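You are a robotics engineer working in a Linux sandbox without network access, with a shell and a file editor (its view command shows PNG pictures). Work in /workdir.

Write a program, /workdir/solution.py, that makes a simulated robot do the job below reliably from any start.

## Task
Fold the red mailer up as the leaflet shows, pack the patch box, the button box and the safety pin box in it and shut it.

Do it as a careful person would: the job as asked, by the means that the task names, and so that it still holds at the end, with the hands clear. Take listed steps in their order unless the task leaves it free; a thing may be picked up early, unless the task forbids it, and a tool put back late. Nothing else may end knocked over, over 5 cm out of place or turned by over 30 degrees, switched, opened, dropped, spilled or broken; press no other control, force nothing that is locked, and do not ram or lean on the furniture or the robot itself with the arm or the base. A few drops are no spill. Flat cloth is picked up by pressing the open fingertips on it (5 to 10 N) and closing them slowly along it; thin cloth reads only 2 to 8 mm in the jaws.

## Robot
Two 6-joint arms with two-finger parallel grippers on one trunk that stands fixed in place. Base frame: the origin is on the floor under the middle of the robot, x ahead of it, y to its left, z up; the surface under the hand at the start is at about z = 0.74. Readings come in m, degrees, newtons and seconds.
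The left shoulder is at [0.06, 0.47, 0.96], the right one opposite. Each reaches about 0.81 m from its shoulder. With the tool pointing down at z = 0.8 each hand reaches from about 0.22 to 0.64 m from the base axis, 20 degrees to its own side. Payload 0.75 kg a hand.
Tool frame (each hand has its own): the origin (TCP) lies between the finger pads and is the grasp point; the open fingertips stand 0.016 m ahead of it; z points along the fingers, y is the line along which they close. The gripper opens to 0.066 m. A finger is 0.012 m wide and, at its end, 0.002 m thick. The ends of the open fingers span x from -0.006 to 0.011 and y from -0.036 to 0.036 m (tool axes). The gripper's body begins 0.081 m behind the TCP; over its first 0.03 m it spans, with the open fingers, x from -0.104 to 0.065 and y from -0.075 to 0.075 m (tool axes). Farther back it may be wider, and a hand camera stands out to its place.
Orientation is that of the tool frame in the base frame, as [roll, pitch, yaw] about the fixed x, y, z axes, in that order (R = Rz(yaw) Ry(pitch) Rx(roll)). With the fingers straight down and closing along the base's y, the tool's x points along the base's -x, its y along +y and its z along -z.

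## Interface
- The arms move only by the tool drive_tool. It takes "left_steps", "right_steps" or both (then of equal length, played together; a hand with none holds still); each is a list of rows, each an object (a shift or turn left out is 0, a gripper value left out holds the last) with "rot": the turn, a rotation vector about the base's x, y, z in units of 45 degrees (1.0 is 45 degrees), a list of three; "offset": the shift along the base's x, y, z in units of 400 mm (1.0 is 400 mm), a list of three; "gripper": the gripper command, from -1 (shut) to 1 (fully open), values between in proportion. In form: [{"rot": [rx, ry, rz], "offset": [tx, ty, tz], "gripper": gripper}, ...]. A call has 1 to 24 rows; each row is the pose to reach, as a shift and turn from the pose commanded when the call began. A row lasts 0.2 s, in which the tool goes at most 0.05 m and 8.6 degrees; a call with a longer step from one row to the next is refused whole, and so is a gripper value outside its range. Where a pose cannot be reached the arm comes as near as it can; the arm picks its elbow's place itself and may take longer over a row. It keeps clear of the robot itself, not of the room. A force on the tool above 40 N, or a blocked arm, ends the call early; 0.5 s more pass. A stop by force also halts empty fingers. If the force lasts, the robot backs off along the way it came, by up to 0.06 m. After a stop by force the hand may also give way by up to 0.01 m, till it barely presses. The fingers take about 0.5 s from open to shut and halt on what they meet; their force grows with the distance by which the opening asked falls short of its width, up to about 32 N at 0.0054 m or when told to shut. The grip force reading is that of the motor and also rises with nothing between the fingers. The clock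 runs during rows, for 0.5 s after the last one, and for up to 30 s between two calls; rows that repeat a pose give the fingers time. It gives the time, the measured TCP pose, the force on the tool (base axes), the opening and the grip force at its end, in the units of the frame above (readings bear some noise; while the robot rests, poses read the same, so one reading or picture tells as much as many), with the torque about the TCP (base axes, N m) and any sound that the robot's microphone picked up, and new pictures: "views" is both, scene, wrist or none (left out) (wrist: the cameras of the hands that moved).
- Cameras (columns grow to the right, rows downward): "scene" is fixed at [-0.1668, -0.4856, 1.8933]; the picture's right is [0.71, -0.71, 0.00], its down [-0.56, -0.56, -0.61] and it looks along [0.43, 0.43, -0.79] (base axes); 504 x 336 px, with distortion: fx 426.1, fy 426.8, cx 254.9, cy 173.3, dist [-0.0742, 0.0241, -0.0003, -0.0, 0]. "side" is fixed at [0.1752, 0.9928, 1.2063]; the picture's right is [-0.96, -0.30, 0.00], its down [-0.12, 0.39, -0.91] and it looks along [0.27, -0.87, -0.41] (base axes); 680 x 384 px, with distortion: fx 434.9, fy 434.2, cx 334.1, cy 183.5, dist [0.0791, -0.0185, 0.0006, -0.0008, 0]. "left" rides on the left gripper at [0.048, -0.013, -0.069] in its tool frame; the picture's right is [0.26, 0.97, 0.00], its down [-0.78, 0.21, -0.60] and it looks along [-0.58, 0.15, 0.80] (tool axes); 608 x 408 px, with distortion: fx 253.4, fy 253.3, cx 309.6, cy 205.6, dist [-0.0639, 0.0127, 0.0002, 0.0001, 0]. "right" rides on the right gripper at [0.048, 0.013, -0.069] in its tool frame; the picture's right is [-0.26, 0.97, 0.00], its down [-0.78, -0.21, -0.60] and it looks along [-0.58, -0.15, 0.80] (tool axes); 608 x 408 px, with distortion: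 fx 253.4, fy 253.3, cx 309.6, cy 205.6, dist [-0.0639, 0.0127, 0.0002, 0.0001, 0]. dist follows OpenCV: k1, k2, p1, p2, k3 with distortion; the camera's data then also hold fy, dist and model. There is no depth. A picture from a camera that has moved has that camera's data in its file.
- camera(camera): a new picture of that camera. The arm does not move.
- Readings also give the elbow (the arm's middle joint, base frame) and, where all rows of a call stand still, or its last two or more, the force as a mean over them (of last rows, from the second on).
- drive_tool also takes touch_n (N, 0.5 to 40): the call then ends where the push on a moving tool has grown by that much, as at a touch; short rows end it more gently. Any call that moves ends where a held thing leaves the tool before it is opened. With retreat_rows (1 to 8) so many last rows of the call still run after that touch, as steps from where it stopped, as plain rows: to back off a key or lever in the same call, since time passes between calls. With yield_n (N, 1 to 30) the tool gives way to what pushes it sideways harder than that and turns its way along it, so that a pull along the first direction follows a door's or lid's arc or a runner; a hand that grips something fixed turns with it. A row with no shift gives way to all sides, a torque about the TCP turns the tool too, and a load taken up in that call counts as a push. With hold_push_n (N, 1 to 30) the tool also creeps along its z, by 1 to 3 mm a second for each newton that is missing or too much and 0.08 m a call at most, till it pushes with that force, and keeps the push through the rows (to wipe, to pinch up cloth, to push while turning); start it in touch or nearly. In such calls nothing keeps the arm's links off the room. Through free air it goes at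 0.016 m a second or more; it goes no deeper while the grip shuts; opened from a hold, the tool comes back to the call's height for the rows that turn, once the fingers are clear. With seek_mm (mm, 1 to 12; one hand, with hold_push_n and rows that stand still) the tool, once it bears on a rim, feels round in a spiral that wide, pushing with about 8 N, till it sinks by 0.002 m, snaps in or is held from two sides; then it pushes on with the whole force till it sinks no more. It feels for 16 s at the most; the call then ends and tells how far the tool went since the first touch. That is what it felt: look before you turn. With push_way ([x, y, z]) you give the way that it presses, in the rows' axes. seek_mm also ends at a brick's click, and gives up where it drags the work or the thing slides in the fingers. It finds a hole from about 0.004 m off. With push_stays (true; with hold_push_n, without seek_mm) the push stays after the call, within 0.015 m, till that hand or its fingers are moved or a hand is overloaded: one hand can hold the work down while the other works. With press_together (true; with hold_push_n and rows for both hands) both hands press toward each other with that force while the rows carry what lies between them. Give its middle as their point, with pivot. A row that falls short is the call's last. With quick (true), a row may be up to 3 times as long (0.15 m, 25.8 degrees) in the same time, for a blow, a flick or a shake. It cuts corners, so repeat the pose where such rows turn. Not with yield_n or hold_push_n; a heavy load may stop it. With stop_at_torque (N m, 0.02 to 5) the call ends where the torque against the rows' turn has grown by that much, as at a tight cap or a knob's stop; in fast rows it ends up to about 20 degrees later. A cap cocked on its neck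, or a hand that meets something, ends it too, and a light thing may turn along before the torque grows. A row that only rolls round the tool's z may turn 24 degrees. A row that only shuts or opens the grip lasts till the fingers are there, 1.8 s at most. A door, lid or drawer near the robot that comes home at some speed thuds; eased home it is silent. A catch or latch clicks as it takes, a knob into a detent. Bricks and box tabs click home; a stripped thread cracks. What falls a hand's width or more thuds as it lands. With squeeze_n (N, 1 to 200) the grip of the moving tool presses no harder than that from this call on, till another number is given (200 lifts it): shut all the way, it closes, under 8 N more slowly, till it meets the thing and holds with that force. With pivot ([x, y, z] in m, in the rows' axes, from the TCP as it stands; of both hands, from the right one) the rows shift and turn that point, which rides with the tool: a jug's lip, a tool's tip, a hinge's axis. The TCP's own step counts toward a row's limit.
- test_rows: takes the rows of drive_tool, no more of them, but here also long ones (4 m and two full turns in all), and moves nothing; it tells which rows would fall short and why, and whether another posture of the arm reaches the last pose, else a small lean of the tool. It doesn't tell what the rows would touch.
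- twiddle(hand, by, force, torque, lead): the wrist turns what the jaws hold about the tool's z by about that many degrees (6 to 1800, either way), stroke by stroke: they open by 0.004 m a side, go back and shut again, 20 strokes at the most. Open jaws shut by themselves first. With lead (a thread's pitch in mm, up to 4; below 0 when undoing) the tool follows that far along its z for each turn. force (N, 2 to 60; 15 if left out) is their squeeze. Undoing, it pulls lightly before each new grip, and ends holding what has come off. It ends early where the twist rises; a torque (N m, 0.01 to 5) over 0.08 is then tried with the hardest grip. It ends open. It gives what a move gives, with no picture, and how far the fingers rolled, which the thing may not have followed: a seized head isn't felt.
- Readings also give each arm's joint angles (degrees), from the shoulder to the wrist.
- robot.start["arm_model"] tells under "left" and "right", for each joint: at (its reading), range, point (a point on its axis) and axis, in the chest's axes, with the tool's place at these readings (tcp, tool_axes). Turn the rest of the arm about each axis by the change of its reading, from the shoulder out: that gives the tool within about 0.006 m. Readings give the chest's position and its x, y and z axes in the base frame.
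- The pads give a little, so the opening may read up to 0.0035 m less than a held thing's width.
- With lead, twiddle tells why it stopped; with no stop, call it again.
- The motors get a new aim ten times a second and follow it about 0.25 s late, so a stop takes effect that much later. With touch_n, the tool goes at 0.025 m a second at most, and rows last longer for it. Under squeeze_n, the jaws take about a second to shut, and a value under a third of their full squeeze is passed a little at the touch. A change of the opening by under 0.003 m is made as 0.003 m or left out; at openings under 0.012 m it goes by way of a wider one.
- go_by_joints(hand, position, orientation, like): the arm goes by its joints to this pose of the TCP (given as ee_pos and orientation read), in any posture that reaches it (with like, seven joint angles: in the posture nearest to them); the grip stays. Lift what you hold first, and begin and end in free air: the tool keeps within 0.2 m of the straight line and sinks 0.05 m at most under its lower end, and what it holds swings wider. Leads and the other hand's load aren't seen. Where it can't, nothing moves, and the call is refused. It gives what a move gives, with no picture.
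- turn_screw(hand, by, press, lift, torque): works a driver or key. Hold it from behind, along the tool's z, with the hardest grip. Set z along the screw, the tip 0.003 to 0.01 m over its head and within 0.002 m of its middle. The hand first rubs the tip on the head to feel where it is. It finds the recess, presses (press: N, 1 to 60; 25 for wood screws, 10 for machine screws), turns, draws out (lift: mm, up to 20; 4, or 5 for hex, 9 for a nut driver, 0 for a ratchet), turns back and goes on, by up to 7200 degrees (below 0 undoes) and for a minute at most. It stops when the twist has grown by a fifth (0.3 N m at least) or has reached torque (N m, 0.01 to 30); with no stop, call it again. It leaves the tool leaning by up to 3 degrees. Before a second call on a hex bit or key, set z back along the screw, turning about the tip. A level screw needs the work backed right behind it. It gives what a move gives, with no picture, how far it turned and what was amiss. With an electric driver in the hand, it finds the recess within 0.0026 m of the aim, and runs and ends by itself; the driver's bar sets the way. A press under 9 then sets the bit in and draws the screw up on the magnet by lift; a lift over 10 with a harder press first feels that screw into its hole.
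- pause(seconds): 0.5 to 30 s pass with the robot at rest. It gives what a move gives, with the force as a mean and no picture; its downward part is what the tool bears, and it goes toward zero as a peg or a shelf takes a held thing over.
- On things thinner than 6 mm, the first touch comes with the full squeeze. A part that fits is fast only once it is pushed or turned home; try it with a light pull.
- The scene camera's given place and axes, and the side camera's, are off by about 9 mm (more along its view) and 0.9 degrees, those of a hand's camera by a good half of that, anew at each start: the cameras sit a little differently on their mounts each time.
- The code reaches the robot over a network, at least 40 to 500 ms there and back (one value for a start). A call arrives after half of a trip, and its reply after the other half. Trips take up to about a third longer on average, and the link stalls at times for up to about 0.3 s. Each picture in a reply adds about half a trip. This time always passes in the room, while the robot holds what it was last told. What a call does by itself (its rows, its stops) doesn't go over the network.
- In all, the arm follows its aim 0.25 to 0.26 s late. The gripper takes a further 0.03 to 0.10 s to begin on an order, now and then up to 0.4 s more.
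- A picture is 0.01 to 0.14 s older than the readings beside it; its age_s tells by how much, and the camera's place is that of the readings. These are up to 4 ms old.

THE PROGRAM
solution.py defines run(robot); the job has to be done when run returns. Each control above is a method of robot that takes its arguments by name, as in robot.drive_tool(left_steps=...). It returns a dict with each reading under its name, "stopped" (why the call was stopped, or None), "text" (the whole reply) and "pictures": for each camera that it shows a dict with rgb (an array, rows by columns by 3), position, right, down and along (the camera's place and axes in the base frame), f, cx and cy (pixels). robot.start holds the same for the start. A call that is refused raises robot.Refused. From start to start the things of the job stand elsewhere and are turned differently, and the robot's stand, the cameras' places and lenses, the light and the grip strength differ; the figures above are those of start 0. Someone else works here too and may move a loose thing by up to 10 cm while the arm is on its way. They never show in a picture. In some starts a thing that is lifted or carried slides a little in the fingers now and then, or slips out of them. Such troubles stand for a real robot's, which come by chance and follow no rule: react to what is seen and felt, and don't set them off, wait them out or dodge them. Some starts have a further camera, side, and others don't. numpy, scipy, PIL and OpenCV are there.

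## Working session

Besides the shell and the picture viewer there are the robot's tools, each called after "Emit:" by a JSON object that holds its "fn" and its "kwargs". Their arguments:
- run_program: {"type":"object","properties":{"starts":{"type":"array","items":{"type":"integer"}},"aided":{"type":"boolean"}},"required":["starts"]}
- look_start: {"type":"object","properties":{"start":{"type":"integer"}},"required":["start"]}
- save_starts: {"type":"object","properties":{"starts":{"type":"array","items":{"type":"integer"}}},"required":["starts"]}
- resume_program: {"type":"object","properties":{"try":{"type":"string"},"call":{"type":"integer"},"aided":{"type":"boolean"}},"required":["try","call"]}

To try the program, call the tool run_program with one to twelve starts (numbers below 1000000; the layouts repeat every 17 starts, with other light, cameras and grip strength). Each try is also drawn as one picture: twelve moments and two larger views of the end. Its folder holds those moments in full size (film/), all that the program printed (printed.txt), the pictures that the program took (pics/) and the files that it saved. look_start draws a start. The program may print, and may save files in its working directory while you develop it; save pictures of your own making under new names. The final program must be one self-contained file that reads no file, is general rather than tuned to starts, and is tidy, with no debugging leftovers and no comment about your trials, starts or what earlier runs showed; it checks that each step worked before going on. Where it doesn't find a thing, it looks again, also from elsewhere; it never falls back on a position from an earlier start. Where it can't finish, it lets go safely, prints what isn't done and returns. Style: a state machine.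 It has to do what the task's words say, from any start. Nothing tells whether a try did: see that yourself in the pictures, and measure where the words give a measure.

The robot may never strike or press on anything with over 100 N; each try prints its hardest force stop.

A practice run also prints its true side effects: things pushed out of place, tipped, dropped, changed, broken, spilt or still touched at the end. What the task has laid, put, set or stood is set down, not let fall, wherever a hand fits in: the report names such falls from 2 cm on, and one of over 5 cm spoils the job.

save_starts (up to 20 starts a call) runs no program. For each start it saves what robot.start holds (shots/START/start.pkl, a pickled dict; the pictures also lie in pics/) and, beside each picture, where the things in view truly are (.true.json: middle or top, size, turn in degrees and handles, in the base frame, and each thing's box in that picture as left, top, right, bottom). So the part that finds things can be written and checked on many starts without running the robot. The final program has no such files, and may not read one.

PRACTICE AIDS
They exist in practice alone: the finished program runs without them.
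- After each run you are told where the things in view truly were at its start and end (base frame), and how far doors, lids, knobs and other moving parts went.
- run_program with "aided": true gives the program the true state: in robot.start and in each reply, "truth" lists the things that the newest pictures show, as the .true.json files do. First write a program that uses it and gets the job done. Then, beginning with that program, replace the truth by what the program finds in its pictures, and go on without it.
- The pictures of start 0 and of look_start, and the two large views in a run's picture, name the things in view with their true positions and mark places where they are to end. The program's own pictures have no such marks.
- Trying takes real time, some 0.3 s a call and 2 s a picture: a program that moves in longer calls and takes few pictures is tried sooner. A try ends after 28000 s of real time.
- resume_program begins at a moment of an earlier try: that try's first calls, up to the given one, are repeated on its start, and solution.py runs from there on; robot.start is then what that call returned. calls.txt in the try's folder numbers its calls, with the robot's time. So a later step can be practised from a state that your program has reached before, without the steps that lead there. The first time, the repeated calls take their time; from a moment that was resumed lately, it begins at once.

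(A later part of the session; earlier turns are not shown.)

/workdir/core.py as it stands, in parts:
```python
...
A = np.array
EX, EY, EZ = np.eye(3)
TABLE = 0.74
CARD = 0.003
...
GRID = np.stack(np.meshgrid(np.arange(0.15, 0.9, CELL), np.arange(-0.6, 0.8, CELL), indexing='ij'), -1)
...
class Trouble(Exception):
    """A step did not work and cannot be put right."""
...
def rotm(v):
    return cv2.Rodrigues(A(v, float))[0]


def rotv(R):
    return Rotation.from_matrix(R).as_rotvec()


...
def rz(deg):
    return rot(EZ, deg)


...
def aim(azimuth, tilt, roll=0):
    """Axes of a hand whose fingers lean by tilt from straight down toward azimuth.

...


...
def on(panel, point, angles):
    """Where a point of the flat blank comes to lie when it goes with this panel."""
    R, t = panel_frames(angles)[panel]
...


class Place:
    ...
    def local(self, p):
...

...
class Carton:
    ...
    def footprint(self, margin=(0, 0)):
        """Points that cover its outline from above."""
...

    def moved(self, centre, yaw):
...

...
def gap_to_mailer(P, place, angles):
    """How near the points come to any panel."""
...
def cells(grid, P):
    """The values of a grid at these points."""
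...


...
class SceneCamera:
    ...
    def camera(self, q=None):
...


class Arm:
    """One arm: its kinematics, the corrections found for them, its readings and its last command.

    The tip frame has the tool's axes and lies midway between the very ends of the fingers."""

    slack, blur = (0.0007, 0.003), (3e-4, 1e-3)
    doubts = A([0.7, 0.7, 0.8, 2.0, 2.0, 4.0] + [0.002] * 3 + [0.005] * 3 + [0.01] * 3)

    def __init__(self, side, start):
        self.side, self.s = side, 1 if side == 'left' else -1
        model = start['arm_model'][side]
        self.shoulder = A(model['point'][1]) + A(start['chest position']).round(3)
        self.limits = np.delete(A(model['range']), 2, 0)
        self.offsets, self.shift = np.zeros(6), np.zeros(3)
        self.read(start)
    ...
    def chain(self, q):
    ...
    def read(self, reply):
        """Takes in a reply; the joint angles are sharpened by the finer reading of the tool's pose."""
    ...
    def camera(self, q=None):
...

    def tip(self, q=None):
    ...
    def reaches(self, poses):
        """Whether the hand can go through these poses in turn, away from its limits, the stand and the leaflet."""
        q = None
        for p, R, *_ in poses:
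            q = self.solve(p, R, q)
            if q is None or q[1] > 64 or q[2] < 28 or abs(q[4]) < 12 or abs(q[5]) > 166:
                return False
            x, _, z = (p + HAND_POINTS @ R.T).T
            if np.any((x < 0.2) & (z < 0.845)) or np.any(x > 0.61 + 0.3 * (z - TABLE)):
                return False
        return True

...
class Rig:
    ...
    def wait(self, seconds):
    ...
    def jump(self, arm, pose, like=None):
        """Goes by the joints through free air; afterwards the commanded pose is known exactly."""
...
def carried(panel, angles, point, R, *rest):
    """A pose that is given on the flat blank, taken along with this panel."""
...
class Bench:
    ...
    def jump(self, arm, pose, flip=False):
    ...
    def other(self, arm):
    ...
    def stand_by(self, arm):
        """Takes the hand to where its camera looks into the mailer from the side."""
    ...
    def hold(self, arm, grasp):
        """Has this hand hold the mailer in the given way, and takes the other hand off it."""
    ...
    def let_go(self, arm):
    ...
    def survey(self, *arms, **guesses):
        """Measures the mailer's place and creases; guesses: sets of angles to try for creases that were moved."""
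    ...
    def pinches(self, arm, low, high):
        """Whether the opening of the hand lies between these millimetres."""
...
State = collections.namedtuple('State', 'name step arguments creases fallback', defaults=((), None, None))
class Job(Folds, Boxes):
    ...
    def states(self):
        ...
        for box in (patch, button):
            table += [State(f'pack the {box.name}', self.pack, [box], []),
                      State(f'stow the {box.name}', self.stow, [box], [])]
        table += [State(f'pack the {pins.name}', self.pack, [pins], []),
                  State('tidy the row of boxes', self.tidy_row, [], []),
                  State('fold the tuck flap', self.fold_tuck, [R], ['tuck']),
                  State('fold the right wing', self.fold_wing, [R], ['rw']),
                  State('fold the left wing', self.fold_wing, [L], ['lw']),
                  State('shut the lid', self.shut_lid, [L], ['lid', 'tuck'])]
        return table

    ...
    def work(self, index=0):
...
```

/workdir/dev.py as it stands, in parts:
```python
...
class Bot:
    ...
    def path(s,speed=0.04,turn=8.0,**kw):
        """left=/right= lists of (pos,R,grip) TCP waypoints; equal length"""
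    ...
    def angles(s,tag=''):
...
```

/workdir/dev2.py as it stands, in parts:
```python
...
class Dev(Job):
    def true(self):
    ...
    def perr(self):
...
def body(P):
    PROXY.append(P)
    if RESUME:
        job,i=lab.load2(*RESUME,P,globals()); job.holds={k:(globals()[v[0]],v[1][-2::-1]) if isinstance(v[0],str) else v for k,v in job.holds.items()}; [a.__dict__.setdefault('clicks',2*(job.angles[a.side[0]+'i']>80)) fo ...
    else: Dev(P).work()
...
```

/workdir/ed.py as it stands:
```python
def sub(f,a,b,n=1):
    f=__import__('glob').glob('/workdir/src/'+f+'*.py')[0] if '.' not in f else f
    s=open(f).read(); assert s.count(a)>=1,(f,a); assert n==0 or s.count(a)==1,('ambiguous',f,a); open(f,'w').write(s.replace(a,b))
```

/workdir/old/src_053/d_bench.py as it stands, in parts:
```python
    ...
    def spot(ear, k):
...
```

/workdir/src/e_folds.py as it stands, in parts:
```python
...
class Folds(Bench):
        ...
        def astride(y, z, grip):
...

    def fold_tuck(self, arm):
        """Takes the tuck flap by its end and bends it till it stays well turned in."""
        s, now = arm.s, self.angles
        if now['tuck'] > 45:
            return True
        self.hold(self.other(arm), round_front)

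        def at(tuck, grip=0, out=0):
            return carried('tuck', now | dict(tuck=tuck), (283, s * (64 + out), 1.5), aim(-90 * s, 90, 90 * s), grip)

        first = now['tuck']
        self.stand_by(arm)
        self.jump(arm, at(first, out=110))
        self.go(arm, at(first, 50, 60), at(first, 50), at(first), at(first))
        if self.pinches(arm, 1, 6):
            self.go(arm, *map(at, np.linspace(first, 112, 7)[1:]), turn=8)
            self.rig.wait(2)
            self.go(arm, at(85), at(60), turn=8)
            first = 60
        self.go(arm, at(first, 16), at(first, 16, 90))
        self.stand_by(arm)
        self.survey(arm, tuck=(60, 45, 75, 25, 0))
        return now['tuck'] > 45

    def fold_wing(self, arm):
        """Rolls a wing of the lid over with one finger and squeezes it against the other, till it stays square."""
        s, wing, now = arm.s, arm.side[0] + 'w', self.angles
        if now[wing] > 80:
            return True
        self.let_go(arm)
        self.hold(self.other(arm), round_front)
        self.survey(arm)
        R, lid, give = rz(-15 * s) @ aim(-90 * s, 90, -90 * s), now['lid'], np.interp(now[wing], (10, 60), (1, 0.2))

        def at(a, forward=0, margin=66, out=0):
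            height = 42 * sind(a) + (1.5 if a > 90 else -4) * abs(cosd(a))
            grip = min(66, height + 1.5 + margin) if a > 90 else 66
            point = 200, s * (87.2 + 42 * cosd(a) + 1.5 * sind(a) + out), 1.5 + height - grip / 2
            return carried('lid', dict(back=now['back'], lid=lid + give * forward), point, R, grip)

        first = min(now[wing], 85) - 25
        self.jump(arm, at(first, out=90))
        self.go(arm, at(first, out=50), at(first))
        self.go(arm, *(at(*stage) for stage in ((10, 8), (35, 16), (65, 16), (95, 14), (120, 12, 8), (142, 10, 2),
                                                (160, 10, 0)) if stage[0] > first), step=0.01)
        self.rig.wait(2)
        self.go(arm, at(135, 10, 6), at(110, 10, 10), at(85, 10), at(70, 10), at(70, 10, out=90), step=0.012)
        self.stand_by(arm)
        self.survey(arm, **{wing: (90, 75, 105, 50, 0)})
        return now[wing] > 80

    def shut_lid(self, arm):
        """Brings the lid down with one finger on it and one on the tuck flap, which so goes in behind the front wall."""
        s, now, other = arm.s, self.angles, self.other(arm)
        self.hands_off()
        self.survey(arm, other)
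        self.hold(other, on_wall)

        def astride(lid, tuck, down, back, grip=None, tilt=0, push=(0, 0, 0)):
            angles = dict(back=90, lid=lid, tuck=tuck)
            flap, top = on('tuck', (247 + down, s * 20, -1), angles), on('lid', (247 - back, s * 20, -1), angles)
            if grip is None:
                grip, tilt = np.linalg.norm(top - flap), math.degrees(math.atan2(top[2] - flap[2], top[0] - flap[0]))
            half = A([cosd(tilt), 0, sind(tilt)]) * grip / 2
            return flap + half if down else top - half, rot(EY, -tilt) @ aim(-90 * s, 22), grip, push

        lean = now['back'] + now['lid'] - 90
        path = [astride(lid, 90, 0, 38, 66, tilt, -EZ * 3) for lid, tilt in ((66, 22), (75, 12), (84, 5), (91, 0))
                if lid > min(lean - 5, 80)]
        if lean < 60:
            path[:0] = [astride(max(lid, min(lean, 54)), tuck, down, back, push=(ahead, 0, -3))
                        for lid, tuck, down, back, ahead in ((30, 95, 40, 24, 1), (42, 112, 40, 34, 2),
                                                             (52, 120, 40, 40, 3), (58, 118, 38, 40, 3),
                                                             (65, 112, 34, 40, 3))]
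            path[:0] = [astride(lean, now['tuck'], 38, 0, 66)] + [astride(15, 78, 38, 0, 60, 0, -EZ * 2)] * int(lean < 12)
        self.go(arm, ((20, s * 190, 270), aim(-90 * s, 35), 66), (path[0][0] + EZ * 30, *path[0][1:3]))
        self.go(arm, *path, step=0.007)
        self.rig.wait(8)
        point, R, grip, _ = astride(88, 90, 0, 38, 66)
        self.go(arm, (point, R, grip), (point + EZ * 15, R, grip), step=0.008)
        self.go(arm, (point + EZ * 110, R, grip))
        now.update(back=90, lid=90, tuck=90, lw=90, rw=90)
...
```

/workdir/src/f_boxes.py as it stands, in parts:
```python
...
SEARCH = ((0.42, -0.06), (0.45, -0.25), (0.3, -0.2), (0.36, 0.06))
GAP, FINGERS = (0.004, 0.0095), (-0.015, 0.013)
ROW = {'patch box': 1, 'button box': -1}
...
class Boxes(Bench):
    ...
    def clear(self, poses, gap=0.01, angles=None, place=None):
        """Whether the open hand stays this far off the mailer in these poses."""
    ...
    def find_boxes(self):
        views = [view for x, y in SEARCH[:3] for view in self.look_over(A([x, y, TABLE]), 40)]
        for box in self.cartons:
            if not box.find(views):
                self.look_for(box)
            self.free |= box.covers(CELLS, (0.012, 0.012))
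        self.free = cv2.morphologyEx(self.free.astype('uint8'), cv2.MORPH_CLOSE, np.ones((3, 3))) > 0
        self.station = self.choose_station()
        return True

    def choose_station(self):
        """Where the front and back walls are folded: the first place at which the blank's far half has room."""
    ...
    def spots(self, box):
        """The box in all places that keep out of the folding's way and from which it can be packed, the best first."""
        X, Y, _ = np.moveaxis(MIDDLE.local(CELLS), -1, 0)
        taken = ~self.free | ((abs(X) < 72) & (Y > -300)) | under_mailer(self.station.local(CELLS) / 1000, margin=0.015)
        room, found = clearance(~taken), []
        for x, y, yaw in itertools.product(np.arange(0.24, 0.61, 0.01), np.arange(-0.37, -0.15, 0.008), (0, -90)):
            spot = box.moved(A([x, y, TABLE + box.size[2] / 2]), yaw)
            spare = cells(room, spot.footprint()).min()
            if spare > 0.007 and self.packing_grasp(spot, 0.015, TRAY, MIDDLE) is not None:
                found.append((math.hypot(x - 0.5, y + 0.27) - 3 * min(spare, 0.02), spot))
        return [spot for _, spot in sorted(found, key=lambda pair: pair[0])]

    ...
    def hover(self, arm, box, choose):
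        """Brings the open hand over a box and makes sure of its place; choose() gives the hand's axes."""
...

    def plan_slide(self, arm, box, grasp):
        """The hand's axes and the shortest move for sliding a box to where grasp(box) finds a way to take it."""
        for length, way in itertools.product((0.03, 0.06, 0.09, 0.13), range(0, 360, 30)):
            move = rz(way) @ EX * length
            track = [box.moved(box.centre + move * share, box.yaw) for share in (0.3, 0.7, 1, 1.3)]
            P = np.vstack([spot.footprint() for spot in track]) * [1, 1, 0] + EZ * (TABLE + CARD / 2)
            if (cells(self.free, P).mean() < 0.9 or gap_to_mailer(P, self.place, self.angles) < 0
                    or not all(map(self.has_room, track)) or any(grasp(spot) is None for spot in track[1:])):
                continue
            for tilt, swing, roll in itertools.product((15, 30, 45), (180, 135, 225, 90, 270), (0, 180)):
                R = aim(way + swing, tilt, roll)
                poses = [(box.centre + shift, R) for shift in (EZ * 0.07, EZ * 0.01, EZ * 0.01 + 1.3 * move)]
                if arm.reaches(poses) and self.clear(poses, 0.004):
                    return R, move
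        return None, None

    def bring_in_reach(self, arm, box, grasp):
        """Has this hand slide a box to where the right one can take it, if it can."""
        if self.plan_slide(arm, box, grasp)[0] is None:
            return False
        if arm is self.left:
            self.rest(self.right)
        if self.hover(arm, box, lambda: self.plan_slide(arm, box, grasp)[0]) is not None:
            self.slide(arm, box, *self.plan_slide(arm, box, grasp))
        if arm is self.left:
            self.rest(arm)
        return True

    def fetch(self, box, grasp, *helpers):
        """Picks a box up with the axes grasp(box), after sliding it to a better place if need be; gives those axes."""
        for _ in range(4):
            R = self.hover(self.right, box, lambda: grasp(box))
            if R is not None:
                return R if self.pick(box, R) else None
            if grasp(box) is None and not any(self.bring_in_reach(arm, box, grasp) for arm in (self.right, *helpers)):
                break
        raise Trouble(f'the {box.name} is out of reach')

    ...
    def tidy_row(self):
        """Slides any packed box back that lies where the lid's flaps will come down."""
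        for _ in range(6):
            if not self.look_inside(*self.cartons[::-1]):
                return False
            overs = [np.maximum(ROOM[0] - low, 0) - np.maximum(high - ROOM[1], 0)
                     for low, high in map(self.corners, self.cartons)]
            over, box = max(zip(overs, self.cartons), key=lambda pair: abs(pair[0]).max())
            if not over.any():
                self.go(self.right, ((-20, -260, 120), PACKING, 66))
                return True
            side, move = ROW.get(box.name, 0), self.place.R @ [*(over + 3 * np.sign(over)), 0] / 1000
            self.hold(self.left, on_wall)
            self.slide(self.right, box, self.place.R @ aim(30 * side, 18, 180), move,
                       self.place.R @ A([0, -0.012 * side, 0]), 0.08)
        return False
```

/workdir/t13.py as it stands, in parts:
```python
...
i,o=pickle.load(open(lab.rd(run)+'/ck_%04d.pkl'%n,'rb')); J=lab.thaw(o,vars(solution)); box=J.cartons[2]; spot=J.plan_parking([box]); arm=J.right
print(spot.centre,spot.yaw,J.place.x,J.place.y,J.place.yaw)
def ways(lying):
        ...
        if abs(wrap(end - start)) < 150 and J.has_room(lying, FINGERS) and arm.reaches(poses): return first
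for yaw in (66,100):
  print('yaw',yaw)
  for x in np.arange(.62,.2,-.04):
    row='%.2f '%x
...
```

View /workdir/v/a.png

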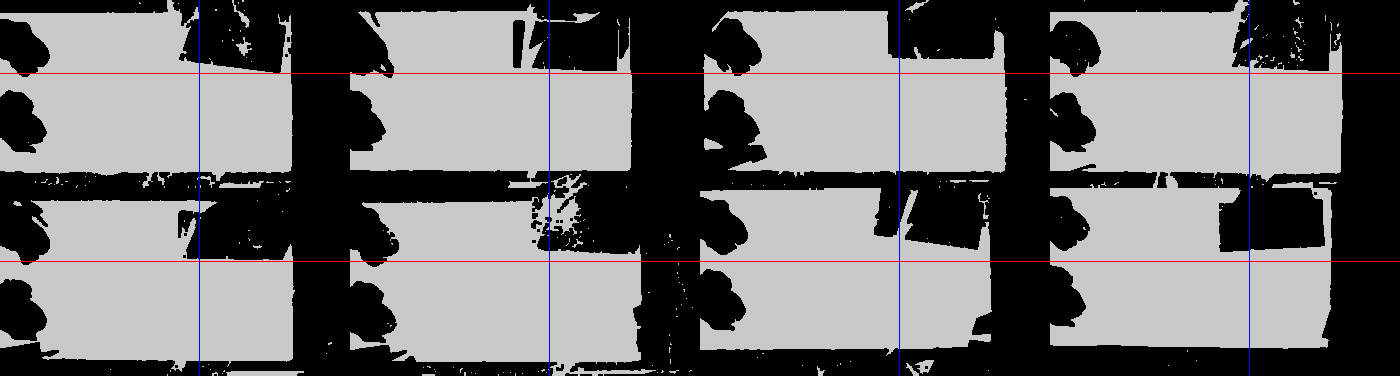

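```bash
cd /workdir; export OMP_NUM_THREADS=1 OPENBLAS_NUM_THREADS=1; python3 - <<'EOF'
from ed import sub
s=open('src/f_boxes.py').read()
a=s.index('    def plan_slide'); b=s.index('    def bring_in_reach')
s=s[:a]+'''    def plan_slide(self, arm, box, grasp):
        """The hand's axes and the move for sliding a box: the shortest one after which grasp(box) finds a way to
        take it, or else the one that brings it nearest to where the boxes are set aside."""
        def track(move):
            return [box.moved(box.centre + move * share, box.yaw) for share in (0.3, 0.7, 1, 1.3)]

        def gain(move):
            return np.linalg.norm(box.centre - ASIDE) - np.linalg.norm(box.centre + move - ASIDE)

        moves = [rz(way) @ EX * length for length in (0.03, 0.06, 0.09, 0.13) for way in range(0, 360, 30)]
        enough = (move for move in moves if all(grasp(spot) is not None for spot in track(move)[1:]))
        for move in itertools.chain(enough, sorted((m for m in moves if gain(m) > 0.02), key=gain, reverse=True)):
            P = np.vstack([spot.footprint() for spot in track(move)]) * [1, 1, 0] + EZ * (TABLE + CARD / 2)
            if (cells(self.free, P).mean() < 0.9 or gap_to_mailer(P, self.place, self.angles) < 0
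                    or not all(map(self.has_room, track(move)))):
                continue
            for tilt, swing, roll in itertools.product((15, 30, 45), (180, 135, 225, 90, 270), (0, 180)):
                R = aim(math.degrees(math.atan2(move[1], move[0])) + swing, tilt, roll)
                poses = [(box.centre + shift, R) for shift in (EZ * 0.07, EZ * 0.01, EZ * 0.01 + 1.3 * move)]
                if arm.reaches(poses) and self.clear(poses, 0.004):
                    return R, move
        return None, None

'''+s[b:]
open('src/f_boxes.py','w').write(s)
sub('f_',"GAP, FINGERS =","ASIDE = A([0.5, -0.27, TABLE])\nGAP, FINGERS =")
sub('f_',"math.hypot(x - 0.5, y + 0.27)","math.hypot(*(spot.centre - ASIDE)[:2])")
sub('f_','''        self.station = self.choose_station()
''','''        self.station = self.choose_station()
        x, bare = GRID[:, 0, 0], self.free[:, abs(GRID[0, :, 1] + 0.08) < 0.2].mean(1) > 0.95
        self.left.far = self.right.far = np.clip(x[(x > 0.58) & ~bare].min(initial=1) - 0.006, 0.61, 0.67)
''')
sub('c_',"x > 0.61 + 0.3 *","x > self.far + 0.3 *")
sub('c_',"    slack, blur = (0.0007, 0.003), (3e-4, 1e-3)\n","    slack, blur, far = (0.0007, 0.003), (3e-4, 1e-3), 0.61\n")
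sub('f_',"        for _ in range(4):\n            R = self.hover(self.right","        for _ in range(6):\n            R = self.hover(self.right")
EOF
./mk.sh; sed -i 's/^print(spot.centre/J.left.far=J.right.far=.636\nprint(spot.centre/; s/np.arange(.62,.2,-.04)/np.arange(.62,.49,-.04)/; s/(66,100)/(66,100,20)/' t13.py; time python3 t13.py 63.14 107
```

```text
[ 0.6 -0.3  0.7] 0 0.4261794399498083 0.3293445064198736 3.285587122491941
yaw 66
0.62  l13  l13  l13  XXX  XXX  r06  r03  r03 
0.58  l13  l13  l08  r06  r03   .    .    .  
0.54  l09  l09  r13  r03   .    .    .    .  
0.50   m    m    m    .    .    .    .    .  
yaw 100
0.62  l13  l13  l13  XXX  XXX  r13  r13  r09 
0.58  l13  l13  l13  r13  r13  r09  r06  r03 
0.54  l13  l13  r13  r08  r06  r03   .    .  
0.50   m    m    m   r06   .    .    .    .  
yaw 20
0.62  l13   -   l13  XXX  XXX  r06   .    .  
0.58  l13  l13  l13  r06  r03   .    .    .  
0.54  l09  l13  r13  r03   .    .    .    .  
0.50   m    m   r03   .    .    .    .    .  
real	0m32.527s
user	0m32.287s
sys	0m0.083s
```

```bash
cd /workdir; cat > extra.py <<'EOF'
_shut=Dev.shut_lid
def _sh(self,arm):
    go=self.go; P=self.rig.robot
    def g(a,*path,**k):
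        if k.get('step')!=0.007: return go(a,*path,**k)
        for i,p in enumerate(path):
            subs=[p]
            if i>=2:
                o=path[i-1]; subs=[((o[0]+p[0])/2,rotm(rotv(p[1]@o[1].T)/2)@o[1],(o[2]+p[2])/2,(A(o[3])+A(p[3]))/2),p]
            for q in subs:
                go(a,q,**k); t=self.true(); tp,R=a.tip(); T=P.T
                e=self.place.local(tp)-q[0]; tip=on('tuck',(312.7,0,1.5),t)
                print('  wp',i,'cmd',A(q[0]).round(),'g%.0f'%q[2],'err',e.round(1),'w%.1f G%.1f'%(a.width*1e3,a.squeeze),'lid=%.0f tuck=%.0f back=%.0f lw=%.0f rw=%.0f'%tuple(t[x] for x in ('lid','tuck','back','lw','rw')),'tucktip',tip[::2].round(),self.perr())
                if 2<=i<=7 and q is p: P.camera(camera='right'); P.camera(camera='left')
    self.go=g
    try: _shut(self,arm)
    finally: del self.go
    raise Trouble('dev stop')
Dev.shut_lid=_sh
Dev.finish=lambda s:None
EOF
python3 - <<'EOF'
from ed import sub
sub('dev2.py',"job.work(i if START","job.__dict__.setdefault('misses',0); [b.__dict__.setdefault('on_card',b.centre is not None and b.centre[2]>.7495) for b in job.cartons]; job.work(i if START")
EOF
./mk.sh 63.1 814
```

```text
(no output)
```

Emit:
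{"fn": "resume_program", "kwargs": {"try": "063_start1", "call": 814, "aided": true}}

```text
start 1: the program ran to its end; ended at 1507 s after 51 calls; force stops 0; side effects: kit box right roll is still touched; picture: runs/067_start1/film.png
truly, at the start (base frame, m): red mailer middle [0.37, 0.355, 0.741], turned -79.0 degrees; patch box middle [0.386, -0.039, 0.748], turned -107.0 degrees; red mailer inside top [0.374, 0.356, 0.743], turned -79.0 degrees; button box middle [0.296, -0.005, 0.748], turned -90.0 degrees; safety pin box middle [0.494, 0.028, 0.748], turned -81.0 degrees; red mailer front wall middle [0.277, 0.337, 0.741], turned to 0.0 degrees (shut 90.0, open 0.0); red mailer right inner wall middle [0.411, 0.145, 0.741], turned to 0.0 degrees (shut 90.0, open 0.0); red mailer right outer wall middle [0.396, 0.222, 0.741], turned to -0.0 degrees (shut 90.0, open 0.0); red mailer right front ear middle [0.301, 0.218, 0.741], turned to -0.0 degrees (shut 90.0, open 0.0); red mailer back wall middle [0.464, 0.373, 0.741], turned to -0.0 degrees (shut 90.0, open 0.0); red mailer right wall top middle [0.404, 0.183, 0.741], turned to 0.0 degrees (shut 90.0, open 0.0); red mailer right back ear middle [0.486, 0.254, 0.741], turned to 0.0 degrees (shut 90.0, open 0.0); red mailer left front ear middle [0.255, 0.456, 0.741], turned to -0.0 degrees (shut 90.0, open 0.0); red mailer left outer wall middle [0.344, 0.487, 0.741], turned to -0.0 degrees (shut 90.0, open 0.0); red mailer left back ear middle [0.439, 0.492, 0.741], turned to 0.0 degrees (shut 90.0, open 0.0); red mailer left wall top middle [0.337, 0.527, 0.741], turned to 0.0 degrees (shut 90.0, open 0.0)
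truly, at the end (base frame, m): red mailer middle [0.379, 0.009, 0.741], turned -88.0 degrees; patch box middle [0.38, 0.06, 0.751], turned 1.0 degrees; red mailer inside top [0.383, 0.009, 0.743], turned -88.0 degrees; button box middle [0.383, -0.049, 0.751], turned 3.0 degrees; red mailer right wall top middle [0.382, -0.086, 0.815], turned to 89.3 degrees (shut 90.0, open 0.0); red mailer right lid wing middle [0.383, -0.078, 0.787], turned to 89.5 degrees (shut 90.0, open 0.0); red mailer right outer wall middle [0.382, -0.089, 0.778], turned to 89.6 degrees (shut 90.0, open 0.0); red mailer right inner wall middle [0.382, -0.082, 0.779], turned to 90.2 degrees (shut 90.0, open 0.0); red mailer right front ear middle [0.349, -0.087, 0.777], turned to 89.5 degrees (shut 90.0, open 0.0); red mailer right back ear middle [0.414, -0.085, 0.776], turned to 89.5 degrees (shut 90.0, open 0.0); red mailer lid middle [0.379, 0.009, 0.814], turned to 89.2 degrees (shut 90.0, open 0.0); red mailer tuck flap middle [0.323, 0.007, 0.781], turned to 90.5 degrees (shut 90.0, open 0.0); red mailer front wall middle [0.32, 0.007, 0.778], turned to 89.3 degrees (shut 90.0, open 0.0); red mailer back wall middle [0.437, 0.011, 0.778], turned to 91.0 degrees (shut 90.0, open 0.0); red mailer left wall top middle [0.376, 0.104, 0.815], turned to 90.0 degrees (shut 90.0, open 0.0); red mailer left lid wing middle [0.377, 0.095, 0.787], turned to 92.3 degrees (shut 90.0, open 0.0)
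truly, parts that move: red mailer front wall turns from 90 (shut) to 0 (open) degrees: 0 at the start, 0 to 148.7 on the way, 89.3 at the end; red mailer right inner wall turns from 90 (shut) to 0 (open) degrees: 0 at the start, 0 to 110.3 on the way, 90.2 at the end; red mailer right outer wall turns from 90 (shut) to 0 (open) degrees: -0 at the start, -1.6 to 90.3 on the way, 89.6 at the end; red mailer right front ear turns from 90 (shut) to 0 (open) degrees: -0 at the start, -28.9 to 154.1 on the way, 89.5 at the end; red mailer back wall turns from 90 (shut) to 0 (open) degrees: -0 at the start, -0 to 91 on the way, 91 at the end; red mailer right wall top turns from 90 (shut) to 0 (open) degrees: 0 at the start, -0.2 to 99 on the way, 89.3 at the end; red mailer right back ear turns from 90 (shut) to 0 (open) degrees: 0 at the start, -10.4 to 156 on the way, 89.5 at the end; red mailer left front ear turns from 90 (shut) to 0 (open) degrees: -0 at the start, -28.9 to 150.9 on the way, 89.5 at the end
```

```bash
cd /workdir; cat runs/067_start1/out.txt | cut -c1-200; ls runs/067_start1/pics
```

```text
[814] t=1436 #34 shut the lid
   [821] survey (0.379 0.009 2) err 6.9 -3.8 -0.0 h795/1032 v0.7 front=91/90 back=92/91 lid=-6/-4
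  wp 0 cmd [ 69.  20. 212.] g66 err [-0.6  0.   2.9] w65.8 G0.1 lid=-4 tuck=59 back=91 lw=92 rw=90 tucktip [ 12. 226.] (0.379 0.009 2) err 6.9 -3.8 -0.0
  wp 1 cmd [ 21.  20. 186.] g60 err [-0.2  0.3 -0.4] w59.7 G0.1 lid=14 tuck=77 back=91 lw=92 rw=90 tucktip [-38. 183.] (0.379 0.009 2) err 6.9 -3.8 -0.0
  wp 2 cmd [  6.  20. 170.] g54 err [0.9 0.7 1.4] w53.7 G0.1 lid=21 tuck=88 back=91 lw=92 rw=90 tucktip [-47. 159.] (0.379 0.009 2) err 6.9 -3.8 -0.0
  wp 2 cmd [ -8.  20. 154.] g48 err [1.6 1.1 2.1] w47.8 G0.1 lid=29 tuck=96 back=91 lw=92 rw=90 tucktip [-53. 137.] (0.379 0.009 2) err 6.9 -3.8 -0.0
  wp 3 cmd [-12.  20. 142.] g47 err [1.3 1.1 0.9] w47.5 G2.1 lid=31 tuck=108 back=91 lw=92 rw=90 tucktip [-45. 122.] (0.379 0.009 2) err 6.9 -3.8 -0.0
  wp 3 cmd [-15.  20. 131.] g46 err [1.2 1.  2.3] w46.0 G0.9 lid=37 tuck=114 back=91 lw=92 rw=90 tucktip [-43. 107.] (0.379 0.009 2) err 6.9 -3.8 -0.0
  wp 4 cmd [-17.  20. 123.] g45 err [2.3 1.1 3.2] w45.7 G0.7 lid=40 tuck=119 back=91 lw=92 rw=90 tucktip [-40. 100.] (0.379 0.009 2) err 6.9 -3.8 -0.0
  wp 4 cmd [-19.  20. 114.] g44 err [4.4 1.9 3.2] w44.2 G3.6 lid=44 tuck=126 back=91 lw=92 rw=90 tucktip [-34.  91.] (0.379 0.009 2) err 6.9 -3.8 -0.0
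  wp 5 cmd [-21.  20. 111.] g44 err [5.2 1.9 3.6] w44.0 G2.9 lid=47 tuck=126 back=91 lw=92 rw=90 tucktip [-35.  87.] (0.379 0.009 2) err 6.9 -3.8 -0.0
  wp 5 cmd [-23.  20. 107.] g44 err [3.6 2.  2.3] w44.0 G3.0 lid=52 tuck=124 back=91 lw=92 rw=90 tucktip [-37.  79.] (0.379 0.009 2) err 6.9 -3.8 -0.0
  wp 6 cmd [-26.  20. 103.] g45 err [4.8 1.8 3.3] w44.0 G3.0 lid=54 tuck=123 back=91 lw=92 rw=90 tucktip [-38.  74.] (0.379 0.009 2) err 6.9 -3.8 -0.0
  wp 6 cmd [-29.  20.  99.] g46 err [4.9 1.7 3. ] w44.0 G2.9 lid=59 tuck=122 back=91 lw=92 rw=90 tucktip [-40.  67.] (0.379 0.009 2) err 6.9 -3.8 -0.0
  wp 7 cmd [-35.  20.  97.] g56 err [4.5 2.8 0.4] w55.0 G2.6 lid=61 tuck=107 back=91 lw=92 rw=90 tucktip [-56.  65.] (0.379 0.009 2) err 6.9 -3.8 -0.0
  wp 7 cmd [-41.  20.  96.] g66 err [4.8 3.2 0.4] w65.5 G1.6 lid=61 tuck=107 back=91 lw=92 rw=90 tucktip [-57.  64.] (0.379 0.009 2) err 6.9 -3.8 -0.0
  wp 8 cmd [-44.  20.  93.] g66 err [1.5 0.6 1. ] w65.0 G0.5 lid=67 tuck=105 back=91 lw=92 rw=90 tucktip [-57.  53.] (0.379 0.009 2) err 6.9 -3.8 -0.0
  wp 8 cmd [-47.  20.  90.] g66 err [1.8 0.9 1.4] w65.3 G0.5 lid=71 tuck=103 back=91 lw=92 rw=90 tucktip [-57.  44.] (0.379 0.009 2) err 6.9 -3.8 -0.0
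  wp 9 cmd [-48.  20.  86.] g66 err [1.6 0.5 0.7] w65.0 G0.2 lid=77 tuck=100 back=91 lw=92 rw=90 tucktip [-56.  33.] (0.379 0.009 2) err 6.9 -3.8 -0.0
  wp 9 cmd [-50.  20.  82.] g66 err [1.9 0.6 1.2] w65.0 G0.0 lid=81 tuck=98 back=91 lw=92 rw=90 tucktip [-56.  25.] (0.379 0.009 2) err 6.9 -3.8 -0.0
  wp 10 cmd [-50.  20.  79.] g66 err [1.4 0.7 1.2] w65.3 G0.6 lid=85 tuck=94 back=91 lw=92 rw=90 tucktip [-56.  17.] (0.379 0.009 2) err 6.9 -3.8 -0.0
  wp 10 cmd [-51.  20.  76.] g66 err [1.6 0.7 0.8] w65.0 G0.0 lid=89 tuck=91 back=91 lw=92 rw=90 tucktip [-56.   9.] (0.379 0.009 2) err 6.9 -3.8 -0.0
   [865] survey (0.379 0.009 2) err 6.1 -5.5 0.0 h542/649 v1.0 front=90/89 back=92/91 lid=86/89 tuck=95/90
Gave up: dev stop. Not done: shut the lid.
real time 287 s
880_left.json
880_left.png
885_scene.json
885_scene.png
886_left.json
886_left.png
887_right.json
887_right.png
897_right.json
897_right.png
898_left.json
898_left.png
901_right.json
901_right.png
902_left.json
902_left.png
905_right.json
905_right.png
906_left.json
906_left.png
909_right.json
909_right.png
910_left.json
910_left.png
913_right.json
913_right.png
914_left.json
914_left.png
917_right.json
917_right.png
918_left.json
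918_left.png
930_scene.json
930_scene.png
931_left.json
931_left.png
```

```bash
cd /workdir; export OMP_NUM_THREADS=1 OPENBLAS_NUM_THREADS=1; python3 - <<'EOF'
from ed import sub
s=open('src/e_folds.py').read()
old_shut=s[s.index('    def shut_lid'):]
import textwrap
open('old/shut_066.py','w').write(textwrap.dedent(old_shut).replace('def shut_lid','def old_shut'))
a=s.index('    def fold_tuck'); b=s.index('    def fold_wing')
s=s[:a]+'''    def work_tuck(self, arm, crease, bent, eased):
        """Takes the tuck flap by its end, bends this crease that far and lets go where it will about stay."""
        s, angle = arm.s, self.angles[crease]

        def at(a, grip=0, out=0):
            return carried('tuck', self.angles | {crease: a}, (283, s * (64 + out), 1.5), aim(-90 * s, 90, 90 * s), grip)

        self.stand_by(arm)
        self.jump(arm, at(angle, out=110))
        self.go(arm, at(angle, 50, 60), at(angle, 50), at(angle), at(angle))
        if self.pinches(arm, 1, 6):
            self.go(arm, *map(at, np.linspace(angle, bent, 7)[1:]), turn=8)
            self.rig.wait(2)
            self.go(arm, at((bent + eased) / 2), at(eased), turn=8)
            angle = eased
        self.go(arm, at(angle, 16), at(angle, 16, 90))
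        self.stand_by(arm)
        self.survey(arm, **{crease: (eased, eased - 15, eased + 15, (eased + self.angles[crease]) / 2, self.angles[crease])})

    def fold_tuck(self, arm):
        """Bends the tuck flap till it stays well turned in."""
        if self.angles['tuck'] < 45:
            self.hold(self.other(arm), round_front)
            self.work_tuck(arm, 'tuck', 112, 60)
        return self.angles['tuck'] > 45

    def tuck_outside(self):
        return self.angles['lid'] > 35 and self.angles['tuck'] < 80

    def lift_lid(self, arm):
        """Opens a lid again whose tuck flap has come down outside the front wall."""
        if self.tuck_outside():
            self.hold(self.other(arm), on_wall)
            self.work_tuck(arm, 'lid', -25, 8)
        return not self.tuck_outside()

'''+s[b:]
open('src/e_folds.py','w').write(s)
sub('e_','''        path = [astride(lid, 90, 0, 38, 66, tilt, -EZ * 3) for lid, tilt in ((66, 22), (75, 12), (84, 5), (91, 0))
                if lid > min(lean - 5, 80)]
''','''        path = [astride(lid, 90, 0, 38, 66, tilt, -EZ * force)
                for lid, tilt, force in ((74, 14, 3), (84, 5, 3), (92, 0, 4)) if lid > min(lean - 5, 80)]
''')
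sub('e_','''(65, 112, 34, 40, 3))]''','''(65, 114, 34, 40, 3), (72, 110, 29, 40, 3))]''')
sub('g_','''                  State('shut the lid', self.shut_lid, [L], ['lid', 'tuck'])]''','''                  State('see that the lid is open', self.lift_lid, [R], ['lid', 'tuck']),
                  State('shut the lid', self.shut_lid, [L], ['lid', 'tuck'], 'see that the lid is open')]''')
EOF
{ cat old/shut_066.py; cat <<'EOF'
_new=Dev.shut_lid; _N=[0]
def _sh(self,arm):
    _N[0]+=1
    return (old_shut if _N[0]==1 else _new)(self,arm)
Dev.shut_lid=_sh
EOF
} > extra.py; ./mk.sh; python3 dryf.py 63.1 851 34 2>&1 | cut -c1-190; ./mk.sh 63.1 814 35
```

```text
see that the lid is open
      ~ drive R.q5=124
shut the lid
      ~ drive L.rail:tuck=8 L.cam:tuck=7
      ~ drive L.rail:lid=8 L.rail:tuck=0 L.rail:lw=0 L.motor:tuck=0 L.d405:tuck=2
```

Emit:
{"fn": "resume_program", "kwargs": {"try": "063_start1", "call": 814, "aided": true}}

```text
start 1: the program ran to its end; ended at 1590 s after 81 calls; force stops 0; side effects: none; picture: runs/068_start1/film.png
truly, at the start (base frame, m): red mailer middle [0.37, 0.355, 0.741], turned -79.0 degrees; patch box middle [0.386, -0.039, 0.748], turned -107.0 degrees; red mailer inside top [0.374, 0.356, 0.743], turned -79.0 degrees; button box middle [0.296, -0.005, 0.748], turned -90.0 degrees; safety pin box middle [0.494, 0.028, 0.748], turned -81.0 degrees; red mailer front wall middle [0.277, 0.337, 0.741], turned to 0.0 degrees (shut 90.0, open 0.0); red mailer right inner wall middle [0.411, 0.145, 0.741], turned to 0.0 degrees (shut 90.0, open 0.0); red mailer right outer wall middle [0.396, 0.222, 0.741], turned to -0.0 degrees (shut 90.0, open 0.0); red mailer right front ear middle [0.301, 0.218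, 0.741], turned to -0.0 degrees (shut 90.0, open 0.0); red mailer back wall middle [0.464, 0.373, 0.741], turned to -0.0 degrees (shut 90.0, open 0.0); red mailer right wall top middle [0.404, 0.183, 0.741], turned to 0.0 degrees (shut 90.0, open 0.0); red mailer right back ear middle [0.486, 0.254, 0.741], turned to 0.0 degrees (shut 90.0, open 0.0); red mailer left front ear middle [0.255, 0.456, 0.741], turned to -0.0 degrees (shut 90.0, open 0.0); red mailer left outer wall middle [0.344, 0.487, 0.741], turned to -0.0 degrees (shut 90.0, open 0.0); red mailer left back ear middle [0.439, 0.492, 0.741], turned to 0.0 degrees (shut 90.0, open 0.0); red mailer left wall top middle [0.337, 0.527, 0.741], turned to 0.0 degrees (shut 90.0, open 0.0)
truly, at the end (base frame, m): red mailer middle [0.376, 0.011, 0.741], turned -86.0 degrees; patch box middle [0.375, 0.061, 0.751], turned 3.0 degrees; button box middle [0.383, -0.048, 0.751], turned 5.0 degrees; safety pin box middle [0.377, 0.005, 0.751], turned 4.0 degrees; red mailer left wall top middle [0.37, 0.106, 0.815], turned to 90.0 degrees (shut 90.0, open 0.0); red mailer right wall top middle [0.383, -0.084, 0.815], turned to 89.2 degrees (shut 90.0, open 0.0); red mailer left outer wall middle [0.37, 0.109, 0.778], turned to 89.6 degrees (shut 90.0, open 0.0); red mailer left inner wall middle [0.37, 0.102, 0.779], turned to 89.5 degrees (shut 90.0, open 0.0); red mailer left lid wing middle [0.372, 0.097, 0.785], turned to 92.2 degrees (shut 90.0, open 0.0); red mailer right front ear middle [0.35, -0.086, 0.777], turned to 89.6 degrees (shut 90.0, open 0.0); red mailer right outer wall middle [0.383, -0.087, 0.778], turned to 89.6 degrees (shut 90.0, open 0.0); red mailer right inner wall middle [0.382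, -0.08, 0.779], turned to 90.2 degrees (shut 90.0, open 0.0); red mailer right lid wing middle [0.384, -0.076, 0.785], turned to 89.5 degrees (shut 90.0, open 0.0); tea towel middle [0.402, 0.751, 0.76], its own corners [[0.445, 0.738, 0.741], [0.481, 0.858, 0.742], [0.404, 0.838, 0.742], [0.287, 0.694, 0.741]], 24% lying open
truly, parts that move: red mailer front wall turns from 90 (shut) to 0 (open) degrees: 0 at the start, 0 to 90.6 on the way, 89.3 at the end; red mailer right inner wall turns from 90 (shut) to 0 (open) degrees: 0 at the start, 0 to 90.2 on the way, 90.2 at the end; red mailer right outer wall turns from 90 (shut) to 0 (open) degrees: -0 at the start, -0 to 89.7 on the way, 89.6 at the end; red mailer right front ear turns from 90 (shut) to 0 (open) degrees: -0 at the start, -0 to 89.6 on the way, 89.6 at the end; red mailer back wall turns from 90 (shut) to 0 (open) degrees: -0 at the start, -0 to 91.1 on the way, 91 at the end; red mailer right wall top turns from 90 (shut) to 0 (open) degrees: 0 at the start, 0 to 89.2 on the way, 89.2 at the end; red mailer right back ear turns from 90 (shut) to 0 (open) degrees: 0 at the start, 0 to 0 on the way, 0 at the end; red mailer left front ear turns from 90 (shut) to 0 (open) degrees: -0 at the start, -0 to 89.5 on the way, 89.5 at the end
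```

```bash
cd /workdir; cat runs/068_start1/out.txt | cut -c1-200
```

```text
[814] t=1436 #35 shut the lid
   [821] survey (0.379 0.009 2) err 6.7 -3.8 -0.1 h779/1033 v0.7 front=91/90 back=92/91 lid=-6/-4
   [838] survey (0.377 0.011 2) err 4.4 -5.7 1.1 h480/636 v1.1 front=90/90 back=92/91 lid=54/54 tuck=57/57
   FAILED shut the lid front=90 back=91 lid=54 tuck=57 lfe=90 lw=92 lo=90 lt=90 li=90 rfe=90 rw=90 ro=90 rt=89 ri=90
   [846] survey (0.376 0.011 4) err 6.2 -4.3 0.1 h741/985 v0.7 front=90/90 back=92/91 lid=53/54
   [850] survey (0.376 0.011 4) err 6.3 -4.3 0.1 h746/984 v0.7 front=90/90 back=92/91 lid=53/54
   [854] survey (0.376 0.011 4) err 6.2 -4.3 0.1 h745/985 v0.7 front=90/90 back=92/91 lid=53/54 tuck=59/57
[854] t=1502 #34 see that the lid is open
   [863] width 1.8
   [872] survey (0.376 0.011 4) err 6.5 -2.8 0.2 h448/661 v1.0 front=92/90 back=91/90 lid=7/8
[872] t=1537 #35 shut the lid
   [878] survey (0.376 0.011 4) err 6.4 -4.6 0.2 h715/1007 v0.7 front=91/90 back=91/90 lid=7/8
   [891] survey (0.376 0.011 4) err 6.2 -6.8 -0.1 h568/653 v0.9 front=90/89 back=92/91 lid=86/91 tuck=95/88
real time 552 s
```

```bash
cd /workdir; rm extra.py; python3 - <<'EOF'
from ed import sub
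sub('e_','''        self.stand_by(arm)
        self.survey(arm, lid=(90, 80, 65, 55, 35)''','''        self.stand_by(arm)
        self.let_go(other)
        self.survey(arm, other, lid=(90, 80, 65, 55, 35)''')
EOF
./mk.sh; python3 -c "
from PIL import Image
im=Image.open('runs/068_start1/film.png'); print(im.size)"
```

```text
(1280, 1000)
```

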